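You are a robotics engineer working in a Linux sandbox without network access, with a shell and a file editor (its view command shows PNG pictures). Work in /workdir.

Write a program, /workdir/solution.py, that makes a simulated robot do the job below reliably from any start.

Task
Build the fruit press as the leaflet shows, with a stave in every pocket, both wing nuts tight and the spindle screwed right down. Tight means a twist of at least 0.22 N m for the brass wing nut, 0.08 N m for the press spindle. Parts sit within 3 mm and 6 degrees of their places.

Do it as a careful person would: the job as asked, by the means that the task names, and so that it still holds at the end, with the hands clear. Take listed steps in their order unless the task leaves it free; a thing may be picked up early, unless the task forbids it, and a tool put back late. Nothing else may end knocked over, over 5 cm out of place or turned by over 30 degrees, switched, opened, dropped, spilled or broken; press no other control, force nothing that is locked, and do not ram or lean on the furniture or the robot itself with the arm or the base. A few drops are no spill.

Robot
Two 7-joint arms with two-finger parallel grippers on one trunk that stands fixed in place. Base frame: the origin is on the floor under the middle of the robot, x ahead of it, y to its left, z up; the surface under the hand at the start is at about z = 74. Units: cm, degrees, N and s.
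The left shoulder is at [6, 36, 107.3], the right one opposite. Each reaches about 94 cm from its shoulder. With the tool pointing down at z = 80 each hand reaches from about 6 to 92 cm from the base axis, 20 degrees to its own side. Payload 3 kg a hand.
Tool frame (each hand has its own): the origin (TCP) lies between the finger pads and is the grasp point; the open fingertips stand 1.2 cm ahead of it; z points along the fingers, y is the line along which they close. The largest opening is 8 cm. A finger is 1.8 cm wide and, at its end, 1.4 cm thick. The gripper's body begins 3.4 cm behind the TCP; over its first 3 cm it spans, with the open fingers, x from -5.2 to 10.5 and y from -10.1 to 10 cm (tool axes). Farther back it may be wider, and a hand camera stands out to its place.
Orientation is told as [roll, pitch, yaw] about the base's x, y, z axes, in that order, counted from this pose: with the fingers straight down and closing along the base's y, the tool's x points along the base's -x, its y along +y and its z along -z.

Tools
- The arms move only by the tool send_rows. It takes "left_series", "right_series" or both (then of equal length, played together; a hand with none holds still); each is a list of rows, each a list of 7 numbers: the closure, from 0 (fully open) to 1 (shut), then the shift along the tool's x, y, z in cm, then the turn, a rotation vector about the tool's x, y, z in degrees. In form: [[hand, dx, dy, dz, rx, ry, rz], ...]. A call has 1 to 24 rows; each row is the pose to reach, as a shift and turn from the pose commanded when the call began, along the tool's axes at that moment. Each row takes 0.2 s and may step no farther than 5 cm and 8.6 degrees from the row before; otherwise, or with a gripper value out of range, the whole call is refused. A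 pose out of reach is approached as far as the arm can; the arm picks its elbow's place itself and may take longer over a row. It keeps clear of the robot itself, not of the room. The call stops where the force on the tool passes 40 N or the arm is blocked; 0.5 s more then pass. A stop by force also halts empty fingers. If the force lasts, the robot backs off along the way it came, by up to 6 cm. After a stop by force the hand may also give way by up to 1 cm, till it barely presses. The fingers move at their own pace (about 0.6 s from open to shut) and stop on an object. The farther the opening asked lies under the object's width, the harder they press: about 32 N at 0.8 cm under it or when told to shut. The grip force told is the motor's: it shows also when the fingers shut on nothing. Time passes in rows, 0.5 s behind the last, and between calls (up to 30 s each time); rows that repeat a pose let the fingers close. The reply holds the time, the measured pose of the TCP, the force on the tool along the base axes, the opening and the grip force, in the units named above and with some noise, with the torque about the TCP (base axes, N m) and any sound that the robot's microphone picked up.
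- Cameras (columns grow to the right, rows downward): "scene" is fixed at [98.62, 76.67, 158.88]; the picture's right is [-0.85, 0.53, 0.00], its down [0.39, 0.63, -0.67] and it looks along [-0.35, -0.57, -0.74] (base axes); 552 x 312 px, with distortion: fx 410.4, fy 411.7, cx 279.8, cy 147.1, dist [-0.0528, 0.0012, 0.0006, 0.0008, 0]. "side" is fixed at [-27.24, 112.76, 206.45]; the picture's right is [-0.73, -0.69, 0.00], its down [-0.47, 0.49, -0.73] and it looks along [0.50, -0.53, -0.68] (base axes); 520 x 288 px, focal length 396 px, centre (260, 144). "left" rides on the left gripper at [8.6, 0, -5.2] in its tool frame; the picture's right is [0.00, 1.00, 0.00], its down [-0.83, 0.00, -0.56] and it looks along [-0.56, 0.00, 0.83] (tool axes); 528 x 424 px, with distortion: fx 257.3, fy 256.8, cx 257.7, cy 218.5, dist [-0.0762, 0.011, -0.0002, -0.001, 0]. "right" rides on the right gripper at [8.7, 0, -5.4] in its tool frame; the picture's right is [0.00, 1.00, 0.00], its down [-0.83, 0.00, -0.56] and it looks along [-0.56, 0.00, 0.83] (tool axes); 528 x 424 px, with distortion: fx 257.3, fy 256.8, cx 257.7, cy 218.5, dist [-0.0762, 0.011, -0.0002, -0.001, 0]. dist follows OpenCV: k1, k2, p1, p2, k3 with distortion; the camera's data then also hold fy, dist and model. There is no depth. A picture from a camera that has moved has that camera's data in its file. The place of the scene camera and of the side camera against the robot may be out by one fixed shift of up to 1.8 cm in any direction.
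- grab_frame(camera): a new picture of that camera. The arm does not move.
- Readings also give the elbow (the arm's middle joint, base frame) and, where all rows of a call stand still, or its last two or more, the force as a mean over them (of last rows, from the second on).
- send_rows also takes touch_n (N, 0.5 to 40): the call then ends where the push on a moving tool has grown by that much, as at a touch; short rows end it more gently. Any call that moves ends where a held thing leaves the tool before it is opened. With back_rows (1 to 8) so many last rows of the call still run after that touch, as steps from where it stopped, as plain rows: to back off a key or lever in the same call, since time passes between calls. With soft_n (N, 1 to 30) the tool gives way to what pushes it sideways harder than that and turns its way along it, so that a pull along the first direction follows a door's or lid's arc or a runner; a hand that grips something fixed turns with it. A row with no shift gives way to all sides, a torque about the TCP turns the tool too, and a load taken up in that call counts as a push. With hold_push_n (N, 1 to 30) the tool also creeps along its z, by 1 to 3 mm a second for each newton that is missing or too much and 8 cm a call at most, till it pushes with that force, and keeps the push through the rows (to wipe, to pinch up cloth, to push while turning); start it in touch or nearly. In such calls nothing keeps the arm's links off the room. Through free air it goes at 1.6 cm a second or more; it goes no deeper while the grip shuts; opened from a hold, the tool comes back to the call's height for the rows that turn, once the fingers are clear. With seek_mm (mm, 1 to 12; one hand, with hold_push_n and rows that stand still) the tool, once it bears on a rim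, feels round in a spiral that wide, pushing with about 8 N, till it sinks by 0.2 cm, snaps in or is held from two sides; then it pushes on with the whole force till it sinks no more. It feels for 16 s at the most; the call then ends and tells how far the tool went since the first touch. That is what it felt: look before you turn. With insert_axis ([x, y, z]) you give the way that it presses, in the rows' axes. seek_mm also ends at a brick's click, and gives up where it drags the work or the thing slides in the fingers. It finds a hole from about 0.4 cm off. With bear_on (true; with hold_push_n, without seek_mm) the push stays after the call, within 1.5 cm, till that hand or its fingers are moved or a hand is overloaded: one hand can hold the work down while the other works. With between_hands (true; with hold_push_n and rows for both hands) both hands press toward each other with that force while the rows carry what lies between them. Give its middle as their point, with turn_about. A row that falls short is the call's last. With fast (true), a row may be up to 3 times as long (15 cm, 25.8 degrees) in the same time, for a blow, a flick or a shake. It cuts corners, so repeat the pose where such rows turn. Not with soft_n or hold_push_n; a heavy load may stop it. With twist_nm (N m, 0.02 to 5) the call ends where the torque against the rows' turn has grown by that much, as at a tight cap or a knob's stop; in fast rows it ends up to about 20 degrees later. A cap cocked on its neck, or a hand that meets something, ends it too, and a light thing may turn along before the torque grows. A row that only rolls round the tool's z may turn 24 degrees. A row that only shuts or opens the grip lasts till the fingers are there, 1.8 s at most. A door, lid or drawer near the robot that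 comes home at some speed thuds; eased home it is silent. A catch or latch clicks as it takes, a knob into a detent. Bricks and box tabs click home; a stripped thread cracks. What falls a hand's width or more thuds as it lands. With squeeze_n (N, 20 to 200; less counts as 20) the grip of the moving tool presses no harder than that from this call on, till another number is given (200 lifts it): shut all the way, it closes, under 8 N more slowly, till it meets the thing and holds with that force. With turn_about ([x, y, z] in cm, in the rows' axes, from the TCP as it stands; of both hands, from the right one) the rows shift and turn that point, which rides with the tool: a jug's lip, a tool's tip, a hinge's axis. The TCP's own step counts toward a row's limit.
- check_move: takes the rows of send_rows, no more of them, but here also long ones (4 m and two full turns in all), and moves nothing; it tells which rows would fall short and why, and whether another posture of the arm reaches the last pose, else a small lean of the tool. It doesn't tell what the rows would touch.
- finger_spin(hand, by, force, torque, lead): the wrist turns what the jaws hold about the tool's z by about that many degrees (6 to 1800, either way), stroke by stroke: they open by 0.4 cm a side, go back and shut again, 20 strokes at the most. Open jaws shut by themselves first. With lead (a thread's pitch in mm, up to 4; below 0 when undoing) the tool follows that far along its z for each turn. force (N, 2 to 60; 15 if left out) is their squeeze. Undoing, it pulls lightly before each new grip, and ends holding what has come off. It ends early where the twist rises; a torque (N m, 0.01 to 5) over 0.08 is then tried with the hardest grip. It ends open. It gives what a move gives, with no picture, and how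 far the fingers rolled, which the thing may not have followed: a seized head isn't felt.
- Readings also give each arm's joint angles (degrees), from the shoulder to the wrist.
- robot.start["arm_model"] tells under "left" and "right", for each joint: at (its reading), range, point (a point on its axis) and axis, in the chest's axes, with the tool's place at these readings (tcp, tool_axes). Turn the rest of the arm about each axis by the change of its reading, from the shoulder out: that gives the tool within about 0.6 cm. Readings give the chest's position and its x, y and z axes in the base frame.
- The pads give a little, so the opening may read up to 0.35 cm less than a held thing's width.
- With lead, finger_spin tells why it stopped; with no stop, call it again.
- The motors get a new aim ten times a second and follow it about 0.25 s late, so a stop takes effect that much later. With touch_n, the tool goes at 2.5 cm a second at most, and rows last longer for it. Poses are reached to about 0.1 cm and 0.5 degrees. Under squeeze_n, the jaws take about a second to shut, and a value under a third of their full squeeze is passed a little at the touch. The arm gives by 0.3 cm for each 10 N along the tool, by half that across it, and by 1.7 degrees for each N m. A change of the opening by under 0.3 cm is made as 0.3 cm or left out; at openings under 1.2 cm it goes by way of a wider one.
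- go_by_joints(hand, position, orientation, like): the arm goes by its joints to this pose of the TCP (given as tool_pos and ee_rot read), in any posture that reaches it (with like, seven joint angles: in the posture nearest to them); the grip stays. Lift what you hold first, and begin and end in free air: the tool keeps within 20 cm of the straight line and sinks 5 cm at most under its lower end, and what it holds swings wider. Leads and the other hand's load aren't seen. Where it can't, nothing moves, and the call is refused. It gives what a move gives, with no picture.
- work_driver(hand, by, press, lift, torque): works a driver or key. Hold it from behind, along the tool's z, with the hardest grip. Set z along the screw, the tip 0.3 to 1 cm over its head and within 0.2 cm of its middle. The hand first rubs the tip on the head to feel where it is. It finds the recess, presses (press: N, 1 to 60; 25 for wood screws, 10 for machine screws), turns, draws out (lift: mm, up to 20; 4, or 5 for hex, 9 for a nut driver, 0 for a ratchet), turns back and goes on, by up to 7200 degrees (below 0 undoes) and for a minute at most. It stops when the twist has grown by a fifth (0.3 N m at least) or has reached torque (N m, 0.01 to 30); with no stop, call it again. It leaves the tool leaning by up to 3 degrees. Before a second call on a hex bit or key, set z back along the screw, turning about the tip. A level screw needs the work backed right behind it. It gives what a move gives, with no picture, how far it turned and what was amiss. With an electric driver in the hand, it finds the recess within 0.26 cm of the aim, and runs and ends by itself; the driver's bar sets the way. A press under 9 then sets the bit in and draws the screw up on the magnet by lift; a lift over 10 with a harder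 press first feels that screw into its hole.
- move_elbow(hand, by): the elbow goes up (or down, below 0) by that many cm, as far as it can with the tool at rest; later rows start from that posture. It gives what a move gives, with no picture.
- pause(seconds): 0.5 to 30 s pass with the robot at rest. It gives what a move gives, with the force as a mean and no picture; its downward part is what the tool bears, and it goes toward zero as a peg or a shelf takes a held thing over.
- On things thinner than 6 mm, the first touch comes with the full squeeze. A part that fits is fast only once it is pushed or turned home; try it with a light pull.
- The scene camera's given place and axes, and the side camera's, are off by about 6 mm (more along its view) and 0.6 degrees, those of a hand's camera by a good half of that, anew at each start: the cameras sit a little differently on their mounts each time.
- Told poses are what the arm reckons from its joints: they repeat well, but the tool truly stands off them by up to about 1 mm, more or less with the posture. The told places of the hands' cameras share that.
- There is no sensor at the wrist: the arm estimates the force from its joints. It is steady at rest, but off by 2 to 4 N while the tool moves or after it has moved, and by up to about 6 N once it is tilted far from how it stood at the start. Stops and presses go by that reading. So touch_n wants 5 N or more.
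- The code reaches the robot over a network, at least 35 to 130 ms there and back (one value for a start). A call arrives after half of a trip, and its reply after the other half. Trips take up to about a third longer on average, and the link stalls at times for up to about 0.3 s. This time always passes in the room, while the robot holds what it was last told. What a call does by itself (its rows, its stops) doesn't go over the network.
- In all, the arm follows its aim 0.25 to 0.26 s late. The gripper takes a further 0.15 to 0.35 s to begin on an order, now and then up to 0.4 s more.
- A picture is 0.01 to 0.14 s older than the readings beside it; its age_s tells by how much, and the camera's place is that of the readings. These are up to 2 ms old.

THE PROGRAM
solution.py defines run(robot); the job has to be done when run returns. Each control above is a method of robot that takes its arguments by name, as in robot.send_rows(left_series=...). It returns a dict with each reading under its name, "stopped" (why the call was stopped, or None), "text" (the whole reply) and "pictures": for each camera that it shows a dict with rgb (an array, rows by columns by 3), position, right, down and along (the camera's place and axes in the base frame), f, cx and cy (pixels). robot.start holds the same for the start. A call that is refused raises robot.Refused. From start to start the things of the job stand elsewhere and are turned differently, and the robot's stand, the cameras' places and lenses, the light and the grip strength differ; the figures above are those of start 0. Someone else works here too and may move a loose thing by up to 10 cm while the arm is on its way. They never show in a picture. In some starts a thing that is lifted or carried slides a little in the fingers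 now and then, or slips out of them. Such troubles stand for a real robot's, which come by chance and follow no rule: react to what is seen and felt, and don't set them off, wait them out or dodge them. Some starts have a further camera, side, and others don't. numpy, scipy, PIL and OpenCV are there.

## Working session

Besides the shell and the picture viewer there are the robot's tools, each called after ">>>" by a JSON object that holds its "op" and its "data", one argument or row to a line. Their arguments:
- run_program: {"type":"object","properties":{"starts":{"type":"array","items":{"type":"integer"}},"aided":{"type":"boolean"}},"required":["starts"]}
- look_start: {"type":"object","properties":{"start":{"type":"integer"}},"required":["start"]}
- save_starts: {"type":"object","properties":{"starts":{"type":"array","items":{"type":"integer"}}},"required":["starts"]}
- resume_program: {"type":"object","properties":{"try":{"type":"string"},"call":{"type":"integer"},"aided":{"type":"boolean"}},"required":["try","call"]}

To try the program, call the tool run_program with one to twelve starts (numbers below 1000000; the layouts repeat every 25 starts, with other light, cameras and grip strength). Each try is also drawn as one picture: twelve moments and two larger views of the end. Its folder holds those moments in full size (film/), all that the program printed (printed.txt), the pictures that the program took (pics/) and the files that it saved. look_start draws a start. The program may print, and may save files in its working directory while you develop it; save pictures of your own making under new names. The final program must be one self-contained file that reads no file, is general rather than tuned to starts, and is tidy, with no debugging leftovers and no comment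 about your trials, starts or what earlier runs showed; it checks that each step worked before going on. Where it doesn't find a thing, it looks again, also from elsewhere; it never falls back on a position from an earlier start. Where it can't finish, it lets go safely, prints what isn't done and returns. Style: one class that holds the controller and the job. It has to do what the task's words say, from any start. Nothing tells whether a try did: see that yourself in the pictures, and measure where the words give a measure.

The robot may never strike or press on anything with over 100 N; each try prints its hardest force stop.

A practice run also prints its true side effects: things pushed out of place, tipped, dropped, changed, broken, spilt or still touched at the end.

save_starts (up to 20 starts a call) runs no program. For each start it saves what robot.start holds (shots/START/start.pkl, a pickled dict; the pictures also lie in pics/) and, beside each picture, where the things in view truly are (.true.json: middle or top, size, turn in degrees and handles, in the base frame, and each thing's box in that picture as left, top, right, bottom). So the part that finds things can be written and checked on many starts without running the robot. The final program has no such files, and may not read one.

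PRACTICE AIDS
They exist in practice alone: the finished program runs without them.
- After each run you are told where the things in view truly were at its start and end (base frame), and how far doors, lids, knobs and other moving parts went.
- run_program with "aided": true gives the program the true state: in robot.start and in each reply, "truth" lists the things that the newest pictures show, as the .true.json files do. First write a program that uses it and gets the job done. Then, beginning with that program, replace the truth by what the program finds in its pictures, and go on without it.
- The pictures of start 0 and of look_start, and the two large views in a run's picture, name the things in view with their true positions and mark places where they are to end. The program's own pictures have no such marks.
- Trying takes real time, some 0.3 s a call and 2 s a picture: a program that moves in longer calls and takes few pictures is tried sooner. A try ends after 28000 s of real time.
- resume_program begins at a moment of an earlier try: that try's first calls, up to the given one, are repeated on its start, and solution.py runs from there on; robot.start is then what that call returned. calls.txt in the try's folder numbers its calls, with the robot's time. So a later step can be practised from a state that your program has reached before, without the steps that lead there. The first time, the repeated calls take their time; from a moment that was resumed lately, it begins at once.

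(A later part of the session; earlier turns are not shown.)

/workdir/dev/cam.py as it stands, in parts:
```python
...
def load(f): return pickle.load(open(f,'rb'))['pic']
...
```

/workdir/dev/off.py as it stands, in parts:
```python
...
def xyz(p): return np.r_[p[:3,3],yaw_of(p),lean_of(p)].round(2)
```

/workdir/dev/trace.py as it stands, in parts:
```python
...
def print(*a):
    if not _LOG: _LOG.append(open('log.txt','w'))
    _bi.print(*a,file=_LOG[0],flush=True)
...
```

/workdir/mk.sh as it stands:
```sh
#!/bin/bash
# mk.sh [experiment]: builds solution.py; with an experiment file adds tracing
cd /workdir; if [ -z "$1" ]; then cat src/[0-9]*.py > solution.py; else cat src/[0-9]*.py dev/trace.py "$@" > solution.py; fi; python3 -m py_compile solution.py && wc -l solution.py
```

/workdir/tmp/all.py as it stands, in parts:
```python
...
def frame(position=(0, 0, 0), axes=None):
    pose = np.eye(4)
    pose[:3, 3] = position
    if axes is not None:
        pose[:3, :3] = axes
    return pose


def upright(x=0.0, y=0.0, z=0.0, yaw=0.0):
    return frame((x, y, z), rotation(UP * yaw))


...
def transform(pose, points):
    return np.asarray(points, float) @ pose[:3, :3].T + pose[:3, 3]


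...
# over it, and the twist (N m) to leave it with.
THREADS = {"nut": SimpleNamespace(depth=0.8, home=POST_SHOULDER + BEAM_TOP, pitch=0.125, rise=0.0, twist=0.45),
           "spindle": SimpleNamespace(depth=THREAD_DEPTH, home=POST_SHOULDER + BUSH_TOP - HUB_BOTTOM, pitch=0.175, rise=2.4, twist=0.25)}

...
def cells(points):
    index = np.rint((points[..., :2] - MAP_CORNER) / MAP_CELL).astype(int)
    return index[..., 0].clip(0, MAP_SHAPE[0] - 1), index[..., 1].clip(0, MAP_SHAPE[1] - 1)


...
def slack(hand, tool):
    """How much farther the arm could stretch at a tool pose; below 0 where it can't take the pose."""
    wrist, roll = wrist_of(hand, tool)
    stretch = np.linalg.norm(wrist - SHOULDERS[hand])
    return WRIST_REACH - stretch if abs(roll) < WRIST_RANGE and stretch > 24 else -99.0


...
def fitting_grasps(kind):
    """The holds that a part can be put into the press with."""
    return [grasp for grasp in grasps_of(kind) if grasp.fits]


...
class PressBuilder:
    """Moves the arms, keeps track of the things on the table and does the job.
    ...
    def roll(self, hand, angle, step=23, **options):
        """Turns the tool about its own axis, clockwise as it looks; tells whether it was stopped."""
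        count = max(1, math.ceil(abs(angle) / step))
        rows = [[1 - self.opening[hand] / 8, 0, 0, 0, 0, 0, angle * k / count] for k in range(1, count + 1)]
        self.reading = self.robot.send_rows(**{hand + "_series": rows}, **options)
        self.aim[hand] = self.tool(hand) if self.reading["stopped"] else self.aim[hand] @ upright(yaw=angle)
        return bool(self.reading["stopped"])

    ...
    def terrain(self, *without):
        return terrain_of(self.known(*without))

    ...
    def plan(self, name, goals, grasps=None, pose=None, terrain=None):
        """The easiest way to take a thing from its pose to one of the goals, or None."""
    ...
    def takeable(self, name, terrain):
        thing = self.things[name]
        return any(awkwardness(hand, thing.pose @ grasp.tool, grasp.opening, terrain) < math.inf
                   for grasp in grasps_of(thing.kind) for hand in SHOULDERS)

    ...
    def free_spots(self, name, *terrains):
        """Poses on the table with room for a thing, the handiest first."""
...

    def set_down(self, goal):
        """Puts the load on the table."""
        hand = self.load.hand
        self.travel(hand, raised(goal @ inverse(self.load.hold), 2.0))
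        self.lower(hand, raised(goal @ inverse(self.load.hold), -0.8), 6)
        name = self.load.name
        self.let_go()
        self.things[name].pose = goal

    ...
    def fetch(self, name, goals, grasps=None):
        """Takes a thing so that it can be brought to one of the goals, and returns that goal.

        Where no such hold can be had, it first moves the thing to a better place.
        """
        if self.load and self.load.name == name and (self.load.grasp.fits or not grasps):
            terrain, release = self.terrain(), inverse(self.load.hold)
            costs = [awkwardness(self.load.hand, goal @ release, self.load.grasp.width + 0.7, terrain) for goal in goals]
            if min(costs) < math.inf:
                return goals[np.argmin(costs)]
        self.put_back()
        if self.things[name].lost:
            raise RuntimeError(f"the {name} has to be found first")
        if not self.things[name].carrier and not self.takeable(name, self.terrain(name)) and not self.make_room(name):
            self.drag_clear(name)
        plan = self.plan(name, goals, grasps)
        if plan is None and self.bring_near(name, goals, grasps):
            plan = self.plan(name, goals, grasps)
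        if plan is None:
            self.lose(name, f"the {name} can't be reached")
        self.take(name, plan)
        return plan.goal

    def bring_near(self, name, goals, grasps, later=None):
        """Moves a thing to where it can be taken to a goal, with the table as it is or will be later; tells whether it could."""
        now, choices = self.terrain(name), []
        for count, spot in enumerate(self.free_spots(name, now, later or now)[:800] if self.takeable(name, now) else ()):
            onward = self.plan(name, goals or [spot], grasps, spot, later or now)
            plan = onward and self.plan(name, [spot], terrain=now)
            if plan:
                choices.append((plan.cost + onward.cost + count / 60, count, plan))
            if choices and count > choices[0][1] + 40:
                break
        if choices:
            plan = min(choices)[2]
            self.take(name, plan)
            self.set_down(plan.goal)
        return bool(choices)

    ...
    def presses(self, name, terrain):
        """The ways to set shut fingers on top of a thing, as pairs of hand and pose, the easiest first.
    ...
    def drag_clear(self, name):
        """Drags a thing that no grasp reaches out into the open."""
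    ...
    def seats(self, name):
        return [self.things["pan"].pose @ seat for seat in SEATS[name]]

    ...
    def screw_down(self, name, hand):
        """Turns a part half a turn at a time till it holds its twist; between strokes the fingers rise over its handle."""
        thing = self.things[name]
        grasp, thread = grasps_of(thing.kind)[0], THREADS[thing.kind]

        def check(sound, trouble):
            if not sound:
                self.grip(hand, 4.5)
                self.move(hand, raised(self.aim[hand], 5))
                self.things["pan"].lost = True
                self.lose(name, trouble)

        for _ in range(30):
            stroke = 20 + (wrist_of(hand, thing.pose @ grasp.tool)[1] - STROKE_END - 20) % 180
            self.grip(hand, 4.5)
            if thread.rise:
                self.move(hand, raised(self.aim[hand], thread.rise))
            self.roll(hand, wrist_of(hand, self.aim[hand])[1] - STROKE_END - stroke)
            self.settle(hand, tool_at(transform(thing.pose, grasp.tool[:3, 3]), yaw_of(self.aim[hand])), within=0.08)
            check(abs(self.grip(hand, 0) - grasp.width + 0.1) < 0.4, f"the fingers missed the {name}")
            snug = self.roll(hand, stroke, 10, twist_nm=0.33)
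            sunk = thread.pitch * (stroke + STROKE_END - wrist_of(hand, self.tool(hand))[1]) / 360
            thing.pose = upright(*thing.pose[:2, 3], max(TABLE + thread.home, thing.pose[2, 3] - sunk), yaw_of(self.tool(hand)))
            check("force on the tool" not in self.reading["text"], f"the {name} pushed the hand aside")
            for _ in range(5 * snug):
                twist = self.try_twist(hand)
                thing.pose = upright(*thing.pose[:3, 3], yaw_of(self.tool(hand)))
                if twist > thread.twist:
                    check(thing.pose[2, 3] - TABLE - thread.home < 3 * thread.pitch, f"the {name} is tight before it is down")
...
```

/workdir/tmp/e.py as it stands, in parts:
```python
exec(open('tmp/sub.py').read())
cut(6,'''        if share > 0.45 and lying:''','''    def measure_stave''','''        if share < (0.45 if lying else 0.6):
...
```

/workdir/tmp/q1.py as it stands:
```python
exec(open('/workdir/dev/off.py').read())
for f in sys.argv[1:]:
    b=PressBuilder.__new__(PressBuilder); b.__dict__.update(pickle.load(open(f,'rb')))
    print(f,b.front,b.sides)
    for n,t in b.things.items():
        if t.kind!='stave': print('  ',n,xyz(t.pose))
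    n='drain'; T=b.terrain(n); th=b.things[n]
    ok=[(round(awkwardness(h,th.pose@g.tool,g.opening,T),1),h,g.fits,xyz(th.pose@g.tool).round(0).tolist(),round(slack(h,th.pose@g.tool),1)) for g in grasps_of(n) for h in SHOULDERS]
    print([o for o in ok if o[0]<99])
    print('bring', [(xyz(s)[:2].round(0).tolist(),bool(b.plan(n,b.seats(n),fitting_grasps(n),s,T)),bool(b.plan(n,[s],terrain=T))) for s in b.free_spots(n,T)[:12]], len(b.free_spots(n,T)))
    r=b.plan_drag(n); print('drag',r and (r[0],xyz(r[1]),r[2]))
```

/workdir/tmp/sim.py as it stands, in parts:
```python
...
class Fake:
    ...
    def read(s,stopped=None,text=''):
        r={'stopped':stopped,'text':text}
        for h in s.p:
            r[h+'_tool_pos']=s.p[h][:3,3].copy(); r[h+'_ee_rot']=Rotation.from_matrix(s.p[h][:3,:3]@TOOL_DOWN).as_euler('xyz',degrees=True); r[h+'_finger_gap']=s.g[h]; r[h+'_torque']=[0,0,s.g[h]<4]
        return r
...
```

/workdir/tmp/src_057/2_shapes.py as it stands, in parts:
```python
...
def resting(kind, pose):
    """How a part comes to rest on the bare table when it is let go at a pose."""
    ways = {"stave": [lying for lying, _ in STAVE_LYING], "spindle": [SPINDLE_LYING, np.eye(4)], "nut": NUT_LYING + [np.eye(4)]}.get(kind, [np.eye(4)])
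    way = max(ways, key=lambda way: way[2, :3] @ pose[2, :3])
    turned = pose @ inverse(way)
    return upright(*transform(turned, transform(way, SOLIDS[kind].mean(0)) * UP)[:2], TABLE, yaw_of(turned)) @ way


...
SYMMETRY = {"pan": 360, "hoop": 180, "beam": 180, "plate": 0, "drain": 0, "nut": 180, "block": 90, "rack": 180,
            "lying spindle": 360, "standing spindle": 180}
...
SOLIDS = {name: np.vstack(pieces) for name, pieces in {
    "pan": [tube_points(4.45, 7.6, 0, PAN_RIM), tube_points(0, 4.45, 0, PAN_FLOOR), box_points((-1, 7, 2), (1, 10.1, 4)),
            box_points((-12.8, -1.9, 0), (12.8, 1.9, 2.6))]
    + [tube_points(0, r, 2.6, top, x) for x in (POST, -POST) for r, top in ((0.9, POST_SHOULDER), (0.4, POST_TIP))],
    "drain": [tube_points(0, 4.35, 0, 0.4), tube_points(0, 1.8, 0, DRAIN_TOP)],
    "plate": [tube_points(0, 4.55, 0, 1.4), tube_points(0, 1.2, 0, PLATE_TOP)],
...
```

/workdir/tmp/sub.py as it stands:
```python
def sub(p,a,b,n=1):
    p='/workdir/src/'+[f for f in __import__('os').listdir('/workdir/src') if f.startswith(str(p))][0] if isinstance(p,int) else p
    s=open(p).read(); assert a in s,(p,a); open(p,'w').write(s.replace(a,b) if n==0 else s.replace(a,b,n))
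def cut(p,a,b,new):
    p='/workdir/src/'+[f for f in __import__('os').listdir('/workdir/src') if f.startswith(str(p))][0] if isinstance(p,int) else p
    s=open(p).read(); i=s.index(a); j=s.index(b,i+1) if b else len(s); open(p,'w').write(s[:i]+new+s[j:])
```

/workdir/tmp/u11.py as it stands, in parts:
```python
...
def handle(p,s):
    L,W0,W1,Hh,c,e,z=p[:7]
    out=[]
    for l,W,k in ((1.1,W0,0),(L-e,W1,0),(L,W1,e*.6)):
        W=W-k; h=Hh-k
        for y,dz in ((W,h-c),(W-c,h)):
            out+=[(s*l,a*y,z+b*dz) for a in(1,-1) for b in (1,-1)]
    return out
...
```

```bash
cd /workdir; ls runs | tail -8; for d in runs/060_start*; do echo $d; grep -h "CURVE" $d/log.txt | awk '{print $2,$3,$4,$5,$6,$7,$8,$9,$10,$11,$12,$13}' | wc -l; done; d=$(ls -d runs/060_start* | head -1); grep -h "CURVE" $d/log.txt | sed 's/.*CURVE //' | awk 'NR%3==1 || /open|shut|after/' | head -130
```

```text
059_start124
059_start125
059_start135
059_start139
060_start103
060_start109
060_start121
060_start125
runs/060_start103
249
runs/060_start109
303
runs/060_start121
312
runs/060_start125
318
first nut open ang 0 lag -0.05 Mz -0.06 gap 4.53 z 90.09
first nut shut ang 0 lag 0.35 Mz 0.13 gap 1.55 z 90.10
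first nut step ang -4 lag 0.35 Mz 0.04 gap 1.5 z 90.12
first nut step ang -10 lag 0.05 Mz -0.12 gap 1.45 z 90.15
first nut step ang -16 lag -0.25 Mz -0.09 gap 1.48 z 90.19
first nut step ang -22 lag -0.15 Mz -0.26 gap 1.5 z 90.21
first nut step ang -28 lag -0.15 Mz -0.18 gap 1.52 z 90.23
first nut step ang -34 lag -0.15 Mz -0.28 gap 1.52 z 90.25
first nut step ang -40 lag -0.15 Mz -0.18 gap 1.52 z 90.27
first nut step ang -46 lag 0.25 Mz -0.15 gap 1.5 z 90.28
first nut step ang -52 lag 0.25 Mz -0.04 gap 1.45 z 90.29
first nut step ang -58 lag 0.25 Mz -0.23 gap 1.43 z 90.31
first nut step ang -64 lag -0.35 Mz -0.22 gap 1.45 z 90.31
first nut step ang -70 lag -0.35 Mz -0.19 gap 1.45 z 90.32
first nut step ang -76 lag 0.05 Mz -0.36 gap 1.45 z 90.32
first nut step ang -82 lag 0.15 Mz -0.17 gap 1.45 z 90.32
first nut step ang -88 lag -0.15 Mz -0.13 gap 1.45 z 90.33
first nut step ang -94 lag 0.35 Mz -0.22 gap 1.45 z 90.34
first nut step ang -100 lag -0.05 Mz -0.16 gap 1.43 z 90.35
first nut step ang -106 lag -0.05 Mz -0.09 gap 1.43 z 90.36
first nut after4s ang -110 lag 0.15 Mz -0.10 gap 1.43 z 90.37
first nut step ang -104 lag 0.45 Mz -0.05 gap 1.4 z 90.38
first nut step ang -98 lag 0.15 Mz -0.24 gap 1.4 z 90.38
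first nut step ang -92 lag 0.35 Mz -0.04 gap 1.4 z 90.38
first nut step ang -86 lag 0.25 Mz -0.01 gap 1.4 z 90.37
first nut step ang -80 lag 0.45 Mz -0.04 gap 1.4 z 90.38
first nut after4s ang -76 lag 0.50 Mz -0.09 gap 3.38 z 90.47
first nut open ang -76 lag 0.50 Mz -0.04 gap 4.47 z 90.40
first nut free ang -80 lag 0.35 Mz -0.06 gap 4.47 z 93.39
first nut free ang -82 lag 0.55 Mz -0.14 gap 4.47 z 93.36
first nut free ang -76 lag 0.75 Mz 0.04 gap 4.47 z 93.37
spindle open ang 0 lag 0.05 Mz 0.15 gap 4.47 z 92.03
spindle shut ang 0 lag -0.05 Mz -0.01 gap 2.35 z 92.00
spindle step ang -2 lag -0.25 Mz -0.15 gap 2.35 z 92.00
spindle step ang -8 lag -0.35 Mz -0.10 gap 2.33 z 92.01
spindle step ang -14 lag -0.45 Mz -0.10 gap 2.33 z 92.01
spindle step ang -20 lag -0.05 Mz -0.12 gap 2.33 z 92.01
spindle step ang -26 lag -0.15 Mz -0.06 gap 2.33 z 92.01
spindle step ang -32 lag 0.05 Mz 0.03 gap 2.33 z 92.02
spindle step ang -38 lag 0.05 Mz -0.23 gap 2.33 z 92.02
spindle step ang -44 lag -0.05 Mz 0.03 gap 2.33 z 92.02
spindle step ang -50 lag 0.05 Mz -0.02 gap 2.33 z 92.03
spindle step ang -56 lag -0.25 Mz 0.06 gap 2.33 z 92.01
spindle step ang -62 lag 0.25 Mz -0.03 gap 2.33 z 92.01
spindle step ang -68 lag -0.05 Mz 0.07 gap 2.33 z 92.02
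spindle step ang -74 lag 0.05 Mz -0.07 gap 2.35 z 92.02
spindle step ang -80 lag -0.05 Mz -0.07 gap 2.35 z 92.02
spindle step ang -86 lag -0.25 Mz -0.07 gap 2.35 z 92.02
spindle after4s ang -90 lag -0.05 Mz -0.02 gap 2.35 z 92.03
spindle step ang -84 lag 0.05 Mz -0.02 gap 2.35 z 92.02
spindle step ang -78 lag 0.05 Mz -0.03 gap 2.35 z 92.02
spindle step ang -72 lag -0.05 Mz -0.04 gap 2.35 z 92.02
spindle step ang -66 lag 0.05 Mz -0.07 gap 2.35 z 92.01
spindle step ang -60 lag 0.05 Mz -0.13 gap 2.35 z 92.01
spindle step ang -54 lag 0.25 Mz -0.04 gap 2.35 z 92.01
spindle step ang -48 lag 0.15 Mz 0.01 gap 2.35 z 92.01
spindle step ang -42 lag -0.05 Mz -0.07 gap 2.35 z 92.00
spindle step ang -36 lag 0.05 Mz -0.14 gap 2.35 z 92.00
spindle step ang -30 lag 0.15 Mz 0.02 gap 2.35 z 92.00
spindle step ang -24 lag 0.05 Mz -0.07 gap 2.35 z 91.99
spindle step ang -18 lag 0.35 Mz 0.09 gap 2.35 z 91.99
spindle step ang -12 lag 0.35 Mz -0.02 gap 2.35 z 91.99
spindle step ang -6 lag 0.25 Mz 0.12 gap 2.35 z 91.98
spindle step ang 0 lag 0.55 Mz 0.15 gap 2.35 z 91.98
spindle step ang 6 lag 0.55 Mz 0.29 gap 2.35 z 91.98
spindle step ang 12 lag 0.65 Mz 0.23 gap 2.35 z 91.98
spindle step ang 18 lag 2.45 Mz 1.28 gap 2.4 z 92.00
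spindle after4s ang 18 lag 2.45 Mz 1.26 gap 2.4 z 92.00
spindle open ang 18 lag 3.45 Mz -0.08 gap 4.45 z 92.00
spindle free ang 16 lag 1.92 Mz -0.17 gap 4.45 z 94.95
spindle free ang 10 lag 1.82 Mz -0.13 gap 4.45 z 94.94
spindle free ang 16 lag 1.73 Mz -0.11 gap 4.45 z 94.95
second nut open ang 0 lag 0.00 Mz 0.11 gap 4.45 z 90.14
second nut shut ang 0 lag 0.50 Mz 0.36 gap 1.55 z 90.14
second nut step ang 6 lag 0.80 Mz 0.45 gap 1.55 z 90.16
second nut step ang 12 lag 1.00 Mz 0.52 gap 1.55 z 90.17
second nut step ang 18 lag 1.00 Mz 0.56 gap 1.57 z 90.18
second nut step ang 24 lag 1.30 Mz 0.63 gap 1.57 z 90.19
second nut step ang 30 lag 1.30 Mz 0.74 gap 1.6 z 90.19
second nut step ang 36 lag 1.40 Mz 0.70 gap 1.65 z 90.19
second nut step ang 42 lag 1.50 Mz 0.96 gap 1.7 z 90.18
second nut step ang 48 lag 1.80 Mz 0.96 gap 1.77 z 90.18
second nut step ang 54 lag 1.70 Mz 0.98 gap 1.85 z 90.18
second nut step ang 60 lag 2.10 Mz 1.07 gap 1.93 z 90.18
second nut step ang 66 lag 2.11 Mz 1.11 gap 2.0 z 90.18
second nut step ang 72 lag 2.00 Mz 1.34 gap 2.05 z 90.18
second nut step ang 78 lag 2.10 Mz 1.24 gap 2.1 z 90.18
second nut after4s ang 80 lag 1.50 Mz 0.86 gap 2.0 z 90.20
second nut open ang 80 lag 0.00 Mz -0.12 gap 4.5 z 90.16
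second nut free ang 74 lag 0.05 Mz -0.08 gap 4.5 z 93.14
second nut free ang 76 lag 0.05 Mz -0.16 gap 4.5 z 93.14
```

View /workdir/tmp/a.png

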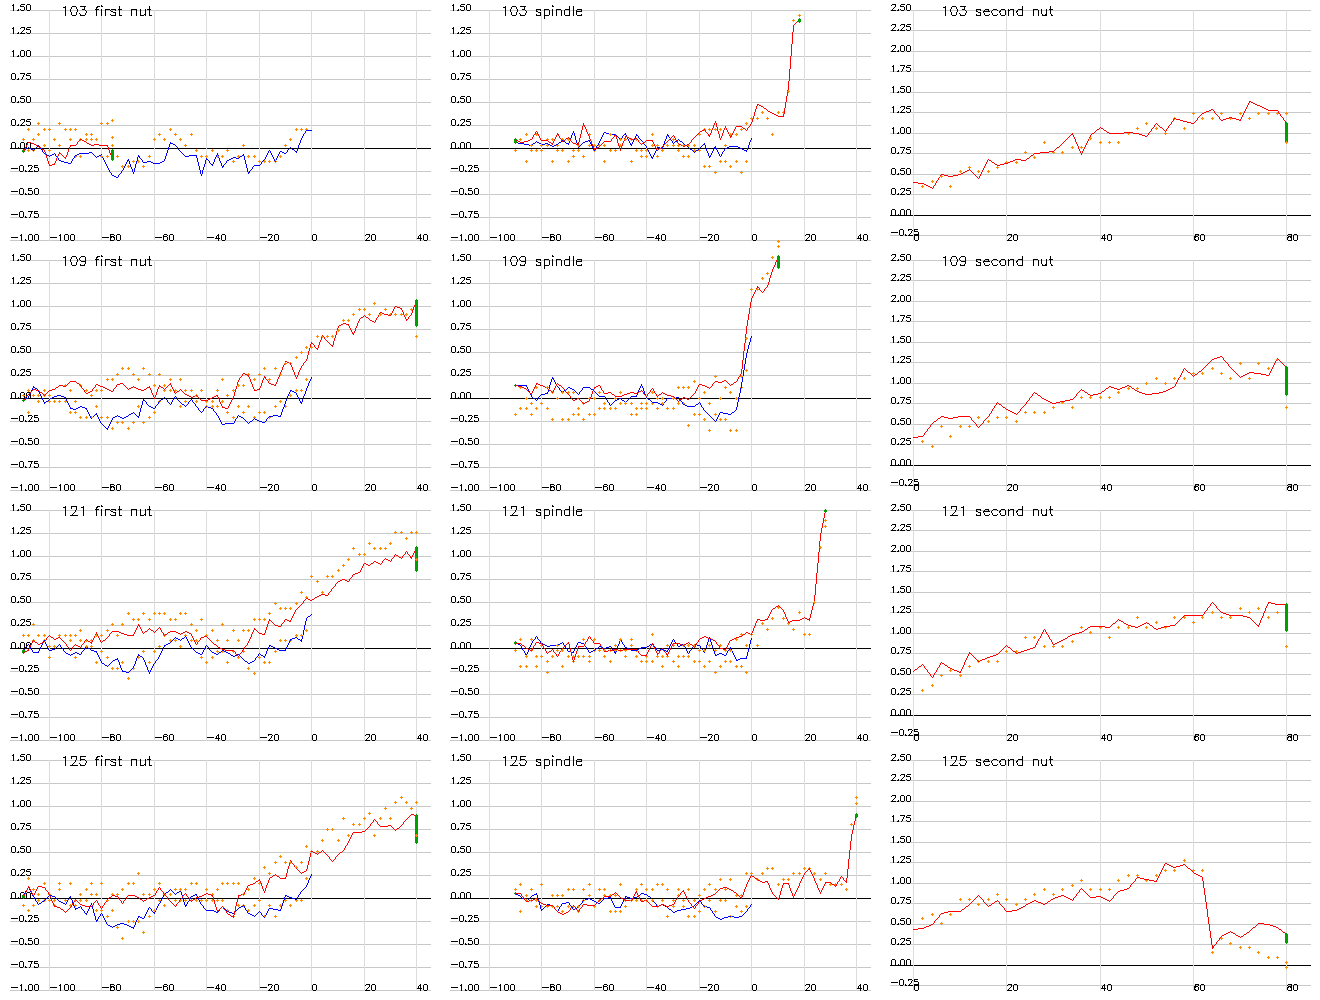

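```bash
cd /workdir; grep -h "CURVE second" runs/060_start125/log.txt | sed 's/.*CURVE //' | sed -n '26,46p'; grep -ih "crack\|sound\|heard" runs/060_start*/log.txt | cut -c1-200 | sort | uniq -c | sort -rn | head; grep -h "holds a twist" runs/060_start*/log.txt runs/059_start*/log.txt | sed 's/.*The //' | sort | awk '{print $1,$2,$(NF-2)}' | tr '\n' ';'; cat dev/trace.py
```

```text
second nut step ang 48 lag 1.86 Mz 1.22 gap 2.43 z 90.06
second nut step ang 50 lag 1.76 Mz 1.19 gap 2.48 z 90.06
second nut step ang 52 lag 1.86 Mz 1.16 gap 2.51 z 90.06
second nut step ang 54 lag 1.96 Mz 1.39 gap 2.54 z 90.08
second nut step ang 56 lag 1.96 Mz 1.34 gap 2.58 z 90.08
second nut step ang 58 lag 2.16 Mz 1.37 gap 2.59 z 90.08
second nut step ang 60 lag 1.96 Mz 1.28 gap 2.62 z 90.08
second nut step ang 62 lag 1.96 Mz 1.21 gap 2.66 z 90.08
second nut step ang 64 lag 0.26 Mz 0.35 gap 2.3 z 90.13
second nut step ang 66 lag 0.56 Mz 0.50 gap 2.34 z 90.13
second nut step ang 68 lag 0.46 Mz 0.56 gap 2.37 z 90.10
second nut step ang 70 lag 0.36 Mz 0.48 gap 2.38 z 90.10
second nut step ang 72 lag 0.36 Mz 0.56 gap 2.42 z 90.11
second nut step ang 74 lag 0.26 Mz 0.66 gap 2.43 z 90.11
second nut step ang 76 lag 0.16 Mz 0.64 gap 2.43 z 90.09
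second nut step ang 78 lag 0.16 Mz 0.61 gap 2.43 z 90.09
second nut step ang 80 lag 0.06 Mz 0.52 gap 2.43 z 90.10
second nut after4s ang 80 lag -0.04 Mz 0.42 gap 2.42 z 90.10
second nut open ang 80 lag -0.14 Mz 0.32 gap 4.51 z 90.11
second nut free ang 78 lag -0.07 Mz 0.08 gap 4.51 z 93.09
second nut free ang 76 lag -0.07 Mz 0.10 gap 4.51 z 93.09
      1       !! 108 send_rows ['heard: thud', 'stopped in row 5 (right hand): the held thing left the tool; the commanded pose is now the measured one']
first nut 0.47;first nut 0.48;first nut 0.48;first nut 0.49;first nut 0.50;first nut 0.50;first nut 0.56;first nut 0.56;first nut 0.57;first nut 0.57;first nut 0.57;first nut 0.57;first nut 0.59;first nut 0.64;first nut 0.68;second nut 0.47;second nut 0.47;second nut 0.47;second nut 0.49;second nut 0.52;second nut 0.54;second nut 0.54;second nut 0.55;second nut 0.57;second nut 0.61;second nut 0.61;second nut 0.63;second nut 0.64;second nut 0.75;second nut 0.80;spindle holds 0.26;spindle holds 0.26;spindle holds 0.26;spindle holds 0.27;spindle holds 0.27;spindle holds 0.29;spindle holds 0.31;spindle holds 0.32;spindle holds 0.32;spindle holds 0.56;spindle holds 0.94;spindle holds 1.12;spindle holds 1.13;spindle holds 1.39;spindle holds 1.46;
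# ======== dev only: tracing
import pickle as _pk, time as _time, traceback as _tb
np.set_printoptions(precision=2,suppress=True,linewidth=170)
def _x(p): return None if p is None else np.r_[p[:3,3],yaw_of(p),lean_of(p)].round(2)
_N=[0]; _C=[0]
import builtins as _bi
_LOG=[]
def print(*a):
    if not _LOG: _LOG.append(open('log.txt','w'))
    _bi.print(*a,file=_LOG[0],flush=True)
class _Rob:
    def __init__(s,r): s._r=r; s.start=r.start; s.Refused=r.Refused; s.pic=None; s.truth=None; s.drop=None; s.last=r.start
    def __getattr__(s,n):
        f=getattr(s._r,n)
        def g(**k):
            if n=='send_rows' and s.drop is not None:
                key=[x for x in k if x.endswith('_series')][0]; rows=k[key]
                if rows[0][0]==1 and any(abs(v)>1e-6 for v in rows[-1][1:4]):
                    if len(rows)>s.drop:
                        w=s.last[key.replace('series','finger_gap')]
                        k[key]=[[1-(w+.5)/8 if i>=s.drop-1 else 1]+r[1:] for i,r in enumerate(rows[:s.drop+2])]; s.drop=None
                        f(**k); o=f(**{key:[[1,0,0,0,0,0,0]]}); _C[0]+=2; print('   INJECTED DROP')
                        o['stopped']='x'; o['text']='the held thing left the tool'; s.last=o; return o
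                    s.drop-=len(rows)
            o=f(**k); _C[0]+=1; s.last=o
            if n=='grab_frame': s.pic=o['pictures'][k['camera']]; s.truth=o.get('truth')
            ex=[x for x in o['text'].split('\n') if not x.startswith(('left_','right_','clock','chest','left joints','right joints','stops so far'))]
            if n not in('grab_frame','check_move') and ex and not('touch_n' in k and len(ex)==1 and 'as much as was asked' in ex[0]): print('      !!',_C[0],n,[e[:260] for e in ex])
            return o
        return g
def _wrap(name,fmt):
    f=getattr(PressBuilder,name,None)
    if f is None: return
    def g(s,*a,**k):
        r=f(s,*a,**k); print(fmt(s,r,*a,**k)); return r
    setattr(PressBuilder,name,g)
_look=PressBuilder.look
def _lk(s,hand):
    v=_look(s,hand); _N[0]+=1
    _pk.dump({'pic':s.robot.pic,'read':{k:x for k,x in s.reading.items() if k!='pictures'},'truth':s.robot.truth,'mount':s.lens[hand].mount,'place':s.lens[hand].place,'hue':s.lens[hand].table_hue,'things':s.things,'load':s.load,'front':s.front},open(f'v{_N[0]:03d}_{hand}.pkl','wb'))
    return v
PressBuilder.look=_lk
_fit=fit
def fit(*a,**k):
    r=_fit(*a,**k); print(f'     v{_N[0]} fit share {r[1]:.2f} moved',r[0][:3,3]-a[2][:3,3],rotvec(r[0]@inverse(a[2])),'' if r[2] is None else r[2]); return r
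def _st(s,h): l=s.reading; return f"c{_C[0]} t{l['clock']} {h[0]} {_x(s.tool(h))} F{l.get(h+'_mean force',l[h+'_contact_force'])} M{l[h+'_torque']} gap {l[h+'_finger_gap']}"
_wrap('lower',lambda s,r,h,p,*a,**k:f"    lower left {r:.2f} err {s.tool(h)[:2,3]-p[:2,3]} {rotvec(s.tool(h)@inverse(p))} "+_st(s,h)+(' stop' if s.reading['stopped'] else ''))
_wrap('take',lambda s,r,n,p:f"  took {n} cost {p.cost:.1f} at {_x(s.things[n].pose)} "+_st(s,p.hand))
_wrap('measure_load',lambda s,r,v:f"    hold {s.load.hold[:3,3]} {rotvec(s.load.hold@frame(axes=TOOL_DOWN))}")
_wrap('fit_pan',lambda s,r,*a:f"    pan {r} {_x(s.things['pan'].pose)}")
def _save(b,tag): _pk.dump({k:v for k,v in b.__dict__.items() if k not in('robot','reading')},open(f'state_{tag}.pkl','wb')); print('== STATE',tag,'after call',_C[0])
def _truth(b,w=''):
    for t in b.robot.grab_frame(camera='scene').get('truth') or []:
        if w in t['name']: print('   T',t['name'],t['centre'],t['yaw'],t['tilt'],t['foot_top_z'])
def _load(robot,path):
    b=PressBuilder.__new__(PressBuilder); b.robot=_Rob(robot); b.reading=robot.start; b.__dict__.update(_pk.load(open(path,'rb')))
    for t in b.things.values():
        t.misses=getattr(t,'misses',0)
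    return b
_wrap('roll',lambda s,r,h,a,*x,**k:f"    roll {a:.0f} -> {wrist_of(h,s.tool(h))[1]:.0f} "+_st(s,h)+(' STOP' if r else ''))
_att=PressBuilder.attempt
def _attempt(s,step,*a):
    print('=====',step.__name__,a,'c',_C[0],'t',s.reading['clock'],'v',_N[0])
    r=_att(s,step,*a); _save(s,step.__name__+''.join(a).replace(' ','')); return r
PressBuilder.attempt=_attempt
def _end():
    _LOG[0].flush()
    L=open('log.txt').read().split('\n')
    for l in L:
        if l.startswith(('Trouble','Not done','The press','Traceback')): _bi.print(l[:150])
_tw=PressBuilder.try_twist
def _twist(s,h):
    g=s.grip; R=[]
    def gg(hh,o): R.extend([s.reading[h+'_torque'][2],s.tool(h)]); return g(hh,o)
    s.grip=gg; r=_tw(s,h); del s.grip
    print(f"    twist {r:.2f} drop {R[0]-s.reading[h+'_torque'][2]:.2f} spring {rotvec(inverse(R[1])@s.tool(h))[2]/1.7:.2f}"); return r
PressBuilder.try_twist=_twist
_wrap('shown_at',lambda s,r,n,h,v:f"    shown_at {n} {r[1]:.2f} colour {colour_share(v,s.things[n].kind,r[0],s.cover(h,n)):.2f}")
_wrap('plan_drag',lambda s,r,n:f"  DRAG {n} at {_x(s.things[n].pose)} "+(f"{r[0]} {_x(r[1])} {r[2]}" if r else 'NONE'))
_gr=PressBuilder.grip
def _grip(s,h,o):
    r=_gr(s,h,o)
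    if o==0: print(f"    grip {r}")
    return r
PressBuilder.grip=_grip
```

```bash
cd /workdir; cp -r src tmp/src_060; python3 - <<'E'
exec(open('tmp/sub.py').read())
sub(2,"pitch=0.125, rise=0.0, twist=0.45)","pitch=0.125, rise=0.0, twist=0.68)")
sub(2,"pitch=0.175, rise=2.4, twist=0.25)","pitch=0.175, rise=2.4, twist=0.45)")
sub(8,'''"""Turns a part half a turn at a time till it holds its twist; between strokes the fingers rise over its handle."""
        thing = self.things[name]
''','''"""Turns a part half a turn at a time till it is snug, then in small steps till it holds its twist.

        Between strokes the fingers rise over its handle.
        """
        thing, twist = self.things[name], 0.0
''')
sub(8,"snug = self.roll(hand, stroke, 10, twist_nm=0.33)","snug = twist > 0.15 or self.roll(hand, stroke, 10, twist_nm=0.33)")
E
./mk.sh; time python3 tmp/q1.py runs/059_start120/state_lay_out.pkl runs/057_start95/state_lay_out.pkl; grep -n "=====\|Trouble\|DRAG\|took" runs/059_start120/log.txt | head -40
```

```text
1890 solution.py
runs/059_start120/state_lay_out.pkl 52.75 [np.float64(-62.260516230072106), np.float64(71.3740012792351)]
   pan [ 65.78   4.99  74.   -58.46   0.  ]
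   leaflet [100.66  -6.75  74.     2.     0.  ]
   beam [ 76.07 -45.57  74.    39.82   0.  ]
   hoop [  83.29  -19.78   74.   -199.47    0.  ]
   rack [64.81 36.54 74.   89.75  0.  ]
   plate [92.12 30.55 74.    0.    0.  ]
   block [ 62.99 -17.02  74.     0.08   0.  ]
   drain [90.04 14.76 74.    0.    0.  ]
   first nut [  69.59  -23.69   74.   -185.63    0.  ]
   second nut [  57.65  -34.42   74.   -197.53    0.  ]
   spindle [ 56.68 -20.65  75.19  32.82  90.  ]
[(np.float64(1.5), 'left', False, [89.0, 15.0, 77.0, -195.0, 26.0], np.float64(0.7))]
bring [([75.0, 18.0], True, False), ([71.0, 18.0], True, False), ([79.0, 22.0], True, False), ([79.0, 18.0], True, False), ([79.0, 26.0], True, False), ([79.0, 30.0], True, False), ([83.0, 18.0], True, False), ([71.0, 62.0], True, False), ([67.0, 62.0], True, False), ([71.0, 58.0], True, False), ([79.0, 34.0], True, False), ([67.0, 58.0], True, False)] 67
drag None
runs/057_start95/state_lay_out.pkl 53.0 [np.float64(-62.010516230072106), np.float64(72.1240012792351)]
   pan [ 65.83   5.3   74.   -59.89   0.  ]
   leaflet [100.66  -6.5   74.     2.     0.  ]
   beam [ 76.09 -45.49  74.    39.9    0.  ]
   hoop [  83.29  -19.67   74.   -199.33    0.  ]
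   rack [64.75 36.67 74.   89.94  0.  ]
   plate [92.06 30.72 74.    0.    0.  ]
   block [ 63.   -16.98  74.    -0.04   0.  ]
   drain [89.98 15.   74.    0.    0.  ]
   first nut [  69.58  -23.64   74.   -185.38    0.  ]
   second nut [  57.67  -34.35   74.   -197.69    0.  ]
   spindle [ 56.67 -20.6   75.19  32.81  90.  ]
[(np.float64(1.4), 'left', False, [89.0, 15.0, 77.0, -195.0, 22.0], np.float64(0.0)), (np.float64(1.8), 'left', False, [89.0, 15.0, 77.0, -195.0, 26.0], np.float64(0.8))]
bring [([75.0, 18.0], True, False), ([71.0, 18.0], True, False), ([79.0, 22.0], True, False), ([79.0, 18.0], True, False), ([79.0, 26.0], True, True), ([79.0, 30.0], True, False), ([71.0, 58.0], True, False), ([67.0, 62.0], True, False), ([71.0, 62.0], True, False), ([83.0, 18.0], True, False), ([67.0, 58.0], True, False), ([79.0, 34.0], True, False)] 67
drag ('left', array([86.68, 15.  , 75.79,  0.  , 15.  ]), array([-3.864,  1.035,  0.   ]))
1:===== survey () c 0 t 0.0 v 0
30:===== prepare_pan () c 30 t 61.3 v 9
102:===== lay_out () c 119 t 231.1 v 33
104:===== fit_part ('drain',) c 119 t 231.1 v 33
105:Trouble: the drain can't be reached.
109:Trouble: the drain can't be reached.
113:Trouble: the drain can't be reached.
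117:Trouble: the drain can't be reached.
121:Trouble: the drain can't be reached.
125:Trouble: the drain can't be reached.
129:Trouble: the drain can't be reached.
133:Trouble: the drain can't be reached.
137:Trouble: the drain can't be reached.
139:===== withdraw () c 192 t 424.1 v 57
real	0m22.428s
user	0m22.178s
sys	0m0.404s
```

```bash
cd /workdir; ls runs/059_start120 runs/059_start120/film | head -70; cat dev/off.py | head -60; cat tmp/dry.py
```

```text
runs/059_start120:
calls.txt
film
film.png
log.txt
pics
printed.txt
solution.py
state_fit_partdrain.pkl
state_lay_out.pkl
state_prepare_pan.pkl
state_survey.pkl
state_withdraw.pkl
v001_right.pkl
v002_right.pkl
v003_left.pkl
v004_left.pkl
v005_right.pkl
v006_right.pkl
v007_right.pkl
v008_right.pkl
v009_right.pkl
v010_left.pkl
v011_left.pkl
v012_left.pkl
v013_left.pkl
v014_left.pkl
v015_left.pkl
v016_left.pkl
v017_left.pkl
v018_left.pkl
v019_left.pkl
v020_right.pkl
v021_right.pkl
v022_right.pkl
v023_right.pkl
v024_right.pkl
v025_right.pkl
v026_right.pkl
v027_right.pkl
v028_right.pkl
v029_right.pkl
v030_right.pkl
v031_right.pkl
v032_right.pkl
v033_right.pkl
v034_left.pkl
v035_left.pkl
v036_left.pkl
v037_left.pkl
v038_left.pkl
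v039_left.pkl
v040_left.pkl
v041_left.pkl
v042_left.pkl
v043_left.pkl
v044_left.pkl
v045_left.pkl
v046_left.pkl
v047_left.pkl
v048_left.pkl
v049_left.pkl
v050_left.pkl
v051_left.pkl
v052_left.pkl
v053_left.pkl
v054_left.pkl
v055_left.pkl
v056_left.pkl
v057_left.pkl
# offline helpers
import glob,pickle,json,sys,time
import os
_src=''.join(open(_f).read() for _f in sorted(glob.glob('/workdir/src/[0-9]*.py'))); _fn=f'/workdir/tmp/all.py'; open(_fn,'w').write(_src); exec(compile(_src,_fn,'exec'))
np.set_printoptions(precision=3,suppress=True,linewidth=170)
def toolof(r,h): return frame(r[h+'_tool_pos'],Rotation.from_euler('xyz',r[h+'_ee_rot'],degrees=True).as_matrix()@TOOL_DOWN)
def lenses(): return {h:SimpleNamespace(mount=np.zeros(6),table_hue=np.zeros(2)) for h in ('left','right')}
def loadv(f,ls=None):
    f=sorted(glob.glob(f))[0]; d=pickle.load(open(f,'rb')); h='left' if '_left' in f else 'right'
    if ls is None:
        l=SimpleNamespace(mount=d['mount'],table_hue=d['hue'])
    else: l=ls[h]
    l.place=d['place'] if 'place' in d else transform(inverse(toolof(d['read'],h)),d['pic']['position'])
    v=make_view(d['pic'],l,toolof(d['read'],h),d['read'][h+'_finger_gap']); v.hand=h; v.d=d; return v
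def tile(ims,cols,out):
    H=max(i.shape[0] for i in ims); W=max(i.shape[1] for i in ims)
    ims=[cv2.copyMakeBorder(i,0,H-i.shape[0],0,W-i.shape[1],0) for i in ims]
    while len(ims)%cols: ims.append(np.zeros_like(ims[0]))
    cv2.imwrite(out,np.vstack([np.hstack(ims[k:k+cols]) for k in range(0,len(ims),cols)]))
def draw(v,shape,pose,sc=3,pad=25,hidden=None):
    im=cv2.resize(v.rgb[:,:,::-1].astype(np.uint8),None,fx=sc,fy=sc,interpolation=cv2.INTER_CUBIC); U=[]; eye=camera_pose(v)[:3,3]
    for E,ch in shape(transform(inverse(pose),eye)):
        P=transform(pose,E[:,:3]); px=project(v,P); ok=in_sight(v,px)
        if hidden: ok&=~hidden(P,eye)
        uv=(px+0.5)*sc-0.5; U.append(uv[ok])
        for u,o in zip(uv,ok): cv2.circle(im,(int(round(u[0])),int(round(u[1]))),1,(0,255,0) if o else (255,0,0),-1)
    U=np.vstack(U)
    if not len(U): return im[:50,:50]
    lo=np.maximum(U.min(0)-pad,0).astype(int); hi=(U.max(0)+pad).astype(int)
    return im[lo[1]:hi[1],lo[0]:hi[0]]
def xyz(p): return np.r_[p[:3,3],yaw_of(p),lean_of(p)].round(2)
# dry run of the planning from the state after prepare_pan
exec(open('/workdir/dev/off.py').read())
def dry(f,seed):
    rng=np.random.default_rng(seed)
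    b=PressBuilder.__new__(PressBuilder); b.__dict__.update(pickle.load(open(f,'rb'))); log=[]
    for t in b.things.values(): t.misses=0
    def take(name,plan):
        b.things[name].carrier=None; b.load=SimpleNamespace(name=name,hand=plan.hand,hold=inverse(plan.grasp.tool),grasp=plan.grasp)
    def set_down(goal):
        n=b.load.name; log.append(f'move {n} {b.things[n].pose[:2,3].round()}->{goal[:2,3].round()}'); b.things[n].pose=goal; b.load=None
    def drag(name):
        p=b.plan_drag(name); log.append(f'DRAG {name} {None if p is None else p[2].round()}')
        if p is None: raise RuntimeError('boxed')
        b.shift(name,frame(p[2])@b.things[name].pose)
    def stand(name,base,goals,depth,full):
        g=b.fetch(name,goals); b.load=None; b.note(name,b.things[name].kind,raised(g,depth-full),base); log.append('stand '+base)
    b.take,b.set_down,b.drag_clear,b.stand=take,set_down,drag,stand
    try:
        b.lay_out(); log.append('|')
        for name in SEATS:
            th=b.things[name]
            if th.kind=='stave':
                b.note(name,'stave',b.seats(name)[0],'pan'); continue
            if seed and rng.random()<0.5 and not th.carrier and (name!='spindle' or lean_of(th.pose)>45):
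                T=b.terrain(name)
                for _ in range(30):
                    p=th.pose.copy(); c=p[:3,3]*(1,1,0); q=frame(c+rng.uniform(3,10)*heading(rng.uniform(0,360)))@upright(yaw=rng.uniform(-90,90))@frame(-c)@p
                    P=transform(q,SOLIDS[th.kind])
                    if T.distance[cells(P)].min()>0.8 and P[:,0].min()>b.front and P[:,1].min()>b.sides[0] and P[:,1].max()<b.sides[1]:
                        th.pose=q; log.append(f'[{name} at {q[:2,3].round()}]'); break
            pickle.dump({k:v for k,v in b.__dict__.items() if not callable(v)},open(f'tmp/dry_{os.getpid()}.pkl','wb'))
            if name=='spindle' and lean_of(th.pose)>45: stand(name,'pan',b.spindle_seats('pan',SPINDLE_FOOT),SPINDLE_FOOT,THREAD_DEPTH)
            g=b.fetch(name,b.seats(name),fitting_grasps(th.kind)); b.load=None; b.note(name,th.kind,g,'pan')
    except RuntimeError as e:
        log.append('FAIL '+str(e)); os.rename(f'tmp/dry_{os.getpid()}.pkl',f'tmp/fail_{f.split("/")[1]}_{seed}.pkl')
    return log

a,z=map(int,sys.argv[1:3])
for seed in range(a,z):
  for f in sys.argv[3:]:
    t=time.time(); l=dry(f,seed and seed*1000+int(f.split('start')[1].split('/')[0])); print(f.split('/')[1],seed,f'{time.time()-t:.0f}s','; '.join(l),flush=True)
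```

```bash
cd /workdir; cat > tmp/q3.py <<'E'
exec(open('/workdir/dev/off.py').read())
f=sys.argv[1]
b=PressBuilder.__new__(PressBuilder); b.__dict__.update(pickle.load(open(f,'rb')))
T=b.terrain()
im=np.clip((T.slim-74)*14+ (T.slim>74.01)*50,0,255).astype(np.uint8)
im=cv2.cvtColor(im,cv2.COLOR_GRAY2BGR)[::-1,::-1]
cv2.imwrite('tmp/a.png',im[80:420,80:850])
n='drain'; T=b.terrain(n); th=b.things[n]
pr=b.presses(n,T); print(len(pr),[(h,xyz(t).tolist(),round(slack(h,t),1)) for h,t in pr[:8]])
for d in range(0,16,2):
    row=[]
    for dy in range(-8,17,2):
        p=frame((-d,dy,0))@th.pose
        a=b.plan(n,b.seats(n),fitting_grasps(n),p,T); c=b.plan(n,[p],pose=p,terrain=T); e=b.plan(n,[p],terrain=T)
        row.append(('F' if a else '-')+('T' if c else '-')+('B' if e else '-')+('x' if T.distance[cells(p[:3,3])]<4.6 else ' '))
    print(d,' '.join(row))
E
python3 tmp/q3.py runs/059_start120/state_lay_out.pkl
```

```text
0 []
0 ---  ---  ---  -TB  -TB  -TB  -TB  FTB  -T-x -T-x ---x ---x ---x
2 -TB  -TB  -TB  FTB  FTB  FTB  FT-  FTB  FTBx FT-x FT-x -T-x -TBx
4 FTB  FTB  FT-  FT-  FT-  FT-  FT-  FT-  FTB  FTBx FTBx FTBx FTBx
6 FTB  FT-  FT-  FT-  FT-  FT-  FT-  FT-  FTB  FTB  FTBx FTBx FTBx
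8 FT-  FT-  FT-  FT-  FT-  FT-  FT-  FT-  FT-  FTB  FTB  FTB  FTB 
10 FT-  FT-  FT-  FT-  FT-  FT-  FT-  FT-  FT-  FTB  FTB  FT-  FTB 
12 FT-x FT-x FT-x FT-x FT-  FT-  FT-  FT-  FT-  FT-  FT-  FT-  FT- 
14 FT-x FT-x FT-x FT-x FT-x FT-  FTB  FT-  FT-  FT-  FT-x FT-x FT-x
```

View /workdir/tmp/a.png

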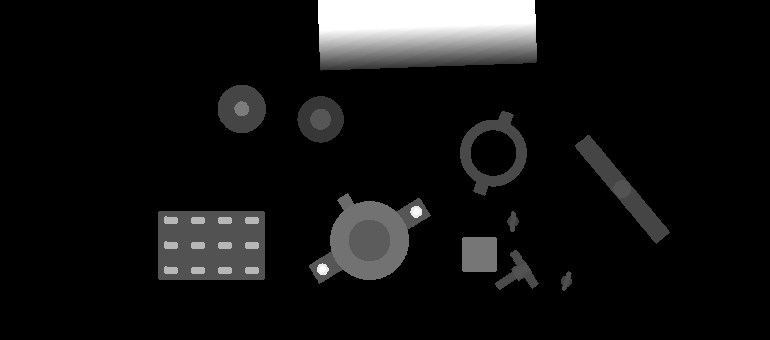

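```bash
cd /workdir; grep -n "SYMMETRY" src/*.py; cat tmp/states.txt | wc -l; cat tmp/states.txt | tr '\n' ' '; cat tmp/sub.py
```

```text
src/2_shapes.py:247:SYMMETRY = {"pan": 360, "hoop": 180, "beam": 180, "plate": 0, "drain": 0, "nut": 180, "block": 90, "rack": 180,
src/3_vision.py:114:    for yaw in np.arange(0, max(SYMMETRY[kind], 1), 4 if size > 10 else 7.5) if yaws is None else yaws:
src/6_eyes.py:169:        pose, share, _ = best_fit(fit(views, shape_of(thing.kind), raised(seat, height), (1, 1, 1, 8, 8, 8 * bool(SYMMETRY[thing.kind])),
src/7_handling.py:99:        turns = range(0, 360 if lean_of(rest) > 30 else max(1, SYMMETRY.get(thing.kind, 360)), 45)
25
runs/042_start25/state_prepare_pan.pkl runs/042_start26/state_prepare_pan.pkl runs/042_start27/state_prepare_pan.pkl runs/042_start28/state_prepare_pan.pkl runs/042_start29/state_prepare_pan.pkl runs/042_start30/state_prepare_pan.pkl runs/045_start56/state_prepare_pan.pkl runs/042_start32/state_prepare_pan.pkl runs/056_start83/state_prepare_pan.pkl runs/056_start84/state_prepare_pan.pkl runs/042_start35/state_prepare_pan.pkl runs/042_start36/state_prepare_pan.pkl runs/037_start12/state_prepare_pan.pkl runs/036_start13/state_prepare_pan.pkl runs/036_start14/state_prepare_pan.pkl runs/056_start90/state_prepare_pan.pkl runs/036_start16/state_prepare_pan.pkl runs/036_start17/state_prepare_pan.pkl runs/037_start18/state_prepare_pan.pkl runs/036_start19/state_prepare_pan.pkl runs/036_start20/state_prepare_pan.pkl runs/036_start21/state_prepare_pan.pkl runs/036_start22/state_prepare_pan.pkl runs/036_start23/state_prepare_pan.pkl runs/036_start24/state_prepare_pan.pkl def sub(p,a,b,n=1):
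    p='/workdir/src/'+[f for f in __import__('os').listdir('/workdir/src') if f.startswith(str(p))][0] if isinstance(p,int) else p
    s=open(p).read(); assert a in s,(p,a); open(p,'w').write(s.replace(a,b) if n==0 else s.replace(a,b,n))
def cut(p,a,b,new):
    p='/workdir/src/'+[f for f in __import__('os').listdir('/workdir/src') if f.startswith(str(p))][0] if isinstance(p,int) else p
    s=open(p).read(); i=s.index(a); j=s.index(b,i+1) if b else len(s); open(p,'w').write(s[:i]+new+s[j:])
```

```bash
cd /workdir; python3 - <<'E'
exec(open('tmp/sub.py').read())
sub(7,'''    def set_down(self, goal):
''','''    def nearby_spots(self, name, terrain):
        """Poses on the table a short way off a thing, those with the most room first."""
        kind, spots = self.things[name].kind, []
        for dx, dy in itertools.product(range(-10, -1, 2), range(-10, 11, 2)):
            spot = frame((dx, dy, 0)) @ resting(kind, self.things[name].pose)
            points = transform(spot, SOLIDS[kind])
            spots.append((min(terrain.distance[cells(points)].min(), points[:, 0].min() - self.front), spot))
        return [spot for room, spot in sorted(spots, key=lambda spot: -spot[0]) if room > 1]

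    def set_down(self, goal):
''')
sub(7,'''        if plan is None and self.bring_near(name, goals, grasps):
            plan = self.plan(name, goals, grasps)
''','''        if plan is None:
            if not self.bring_near(name, goals, grasps) and not self.things[name].carrier:
                self.drag_clear(name)
            plan = self.plan(name, goals, grasps)
''')
sub(7,'''        now, choices = self.terrain(name), []
        for count, spot in enumerate(self.free_spots(name, now, later or now)[:800] if self.takeable(name, now) else ()):
            onward = self.plan(name, goals or [spot], grasps, spot, later or now)
            plan = onward and self.plan(name, [spot], terrain=now)
''','''        now, choices = self.terrain(name), []
        if not self.takeable(name, now):
            return False
        turns = [upright(yaw=yaw) for yaw in range(0, 360, SYMMETRY.get(self.things[name].kind, 360) or 30)]
        spots = self.free_spots(name, now, later or now)[:800] + ([] if later or not goals else self.nearby_spots(name, now))
        for count, spot in enumerate(spots):
            onward = self.plan(name, goals or [spot], grasps, spot, later or now)
            plan = onward and self.plan(name, [spot @ turn for turn in turns], terrain=now)
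''')
E
sed -n 245,250p src/2_shapes.py; ./mk.sh
ls runs/05[789]_start*/state_prepare_pan.pkl | wc -l
python3 tmp/dry.py 0 1 runs/059_start120/state_prepare_pan.pkl runs/057_start95/state_prepare_pan.pkl
```

```text
COLOURS = {"drain": "steel", "stave": "wood", "hoop": "red", "plate": "yellow", "beam": "red", "nut": "yellow", "spindle": "steel",
           "handle": "black"}
SYMMETRY = {"pan": 360, "hoop": 180, "beam": 180, "plate": 0, "drain": 0, "nut": 180, "block": 90, "rack": 180,
            "lying spindle": 360, "standing spindle": 180}


1905 solution.py
36
059_start120 0 11s |; move drain [90. 15.]->[79. 22.]; move plate [92. 31.]->[67. 62.]; stand pan
057_start95 0 11s |; move drain [90. 15.]->[79. 22.]; move plate [92. 31.]->[72. 59.]; stand pan
```

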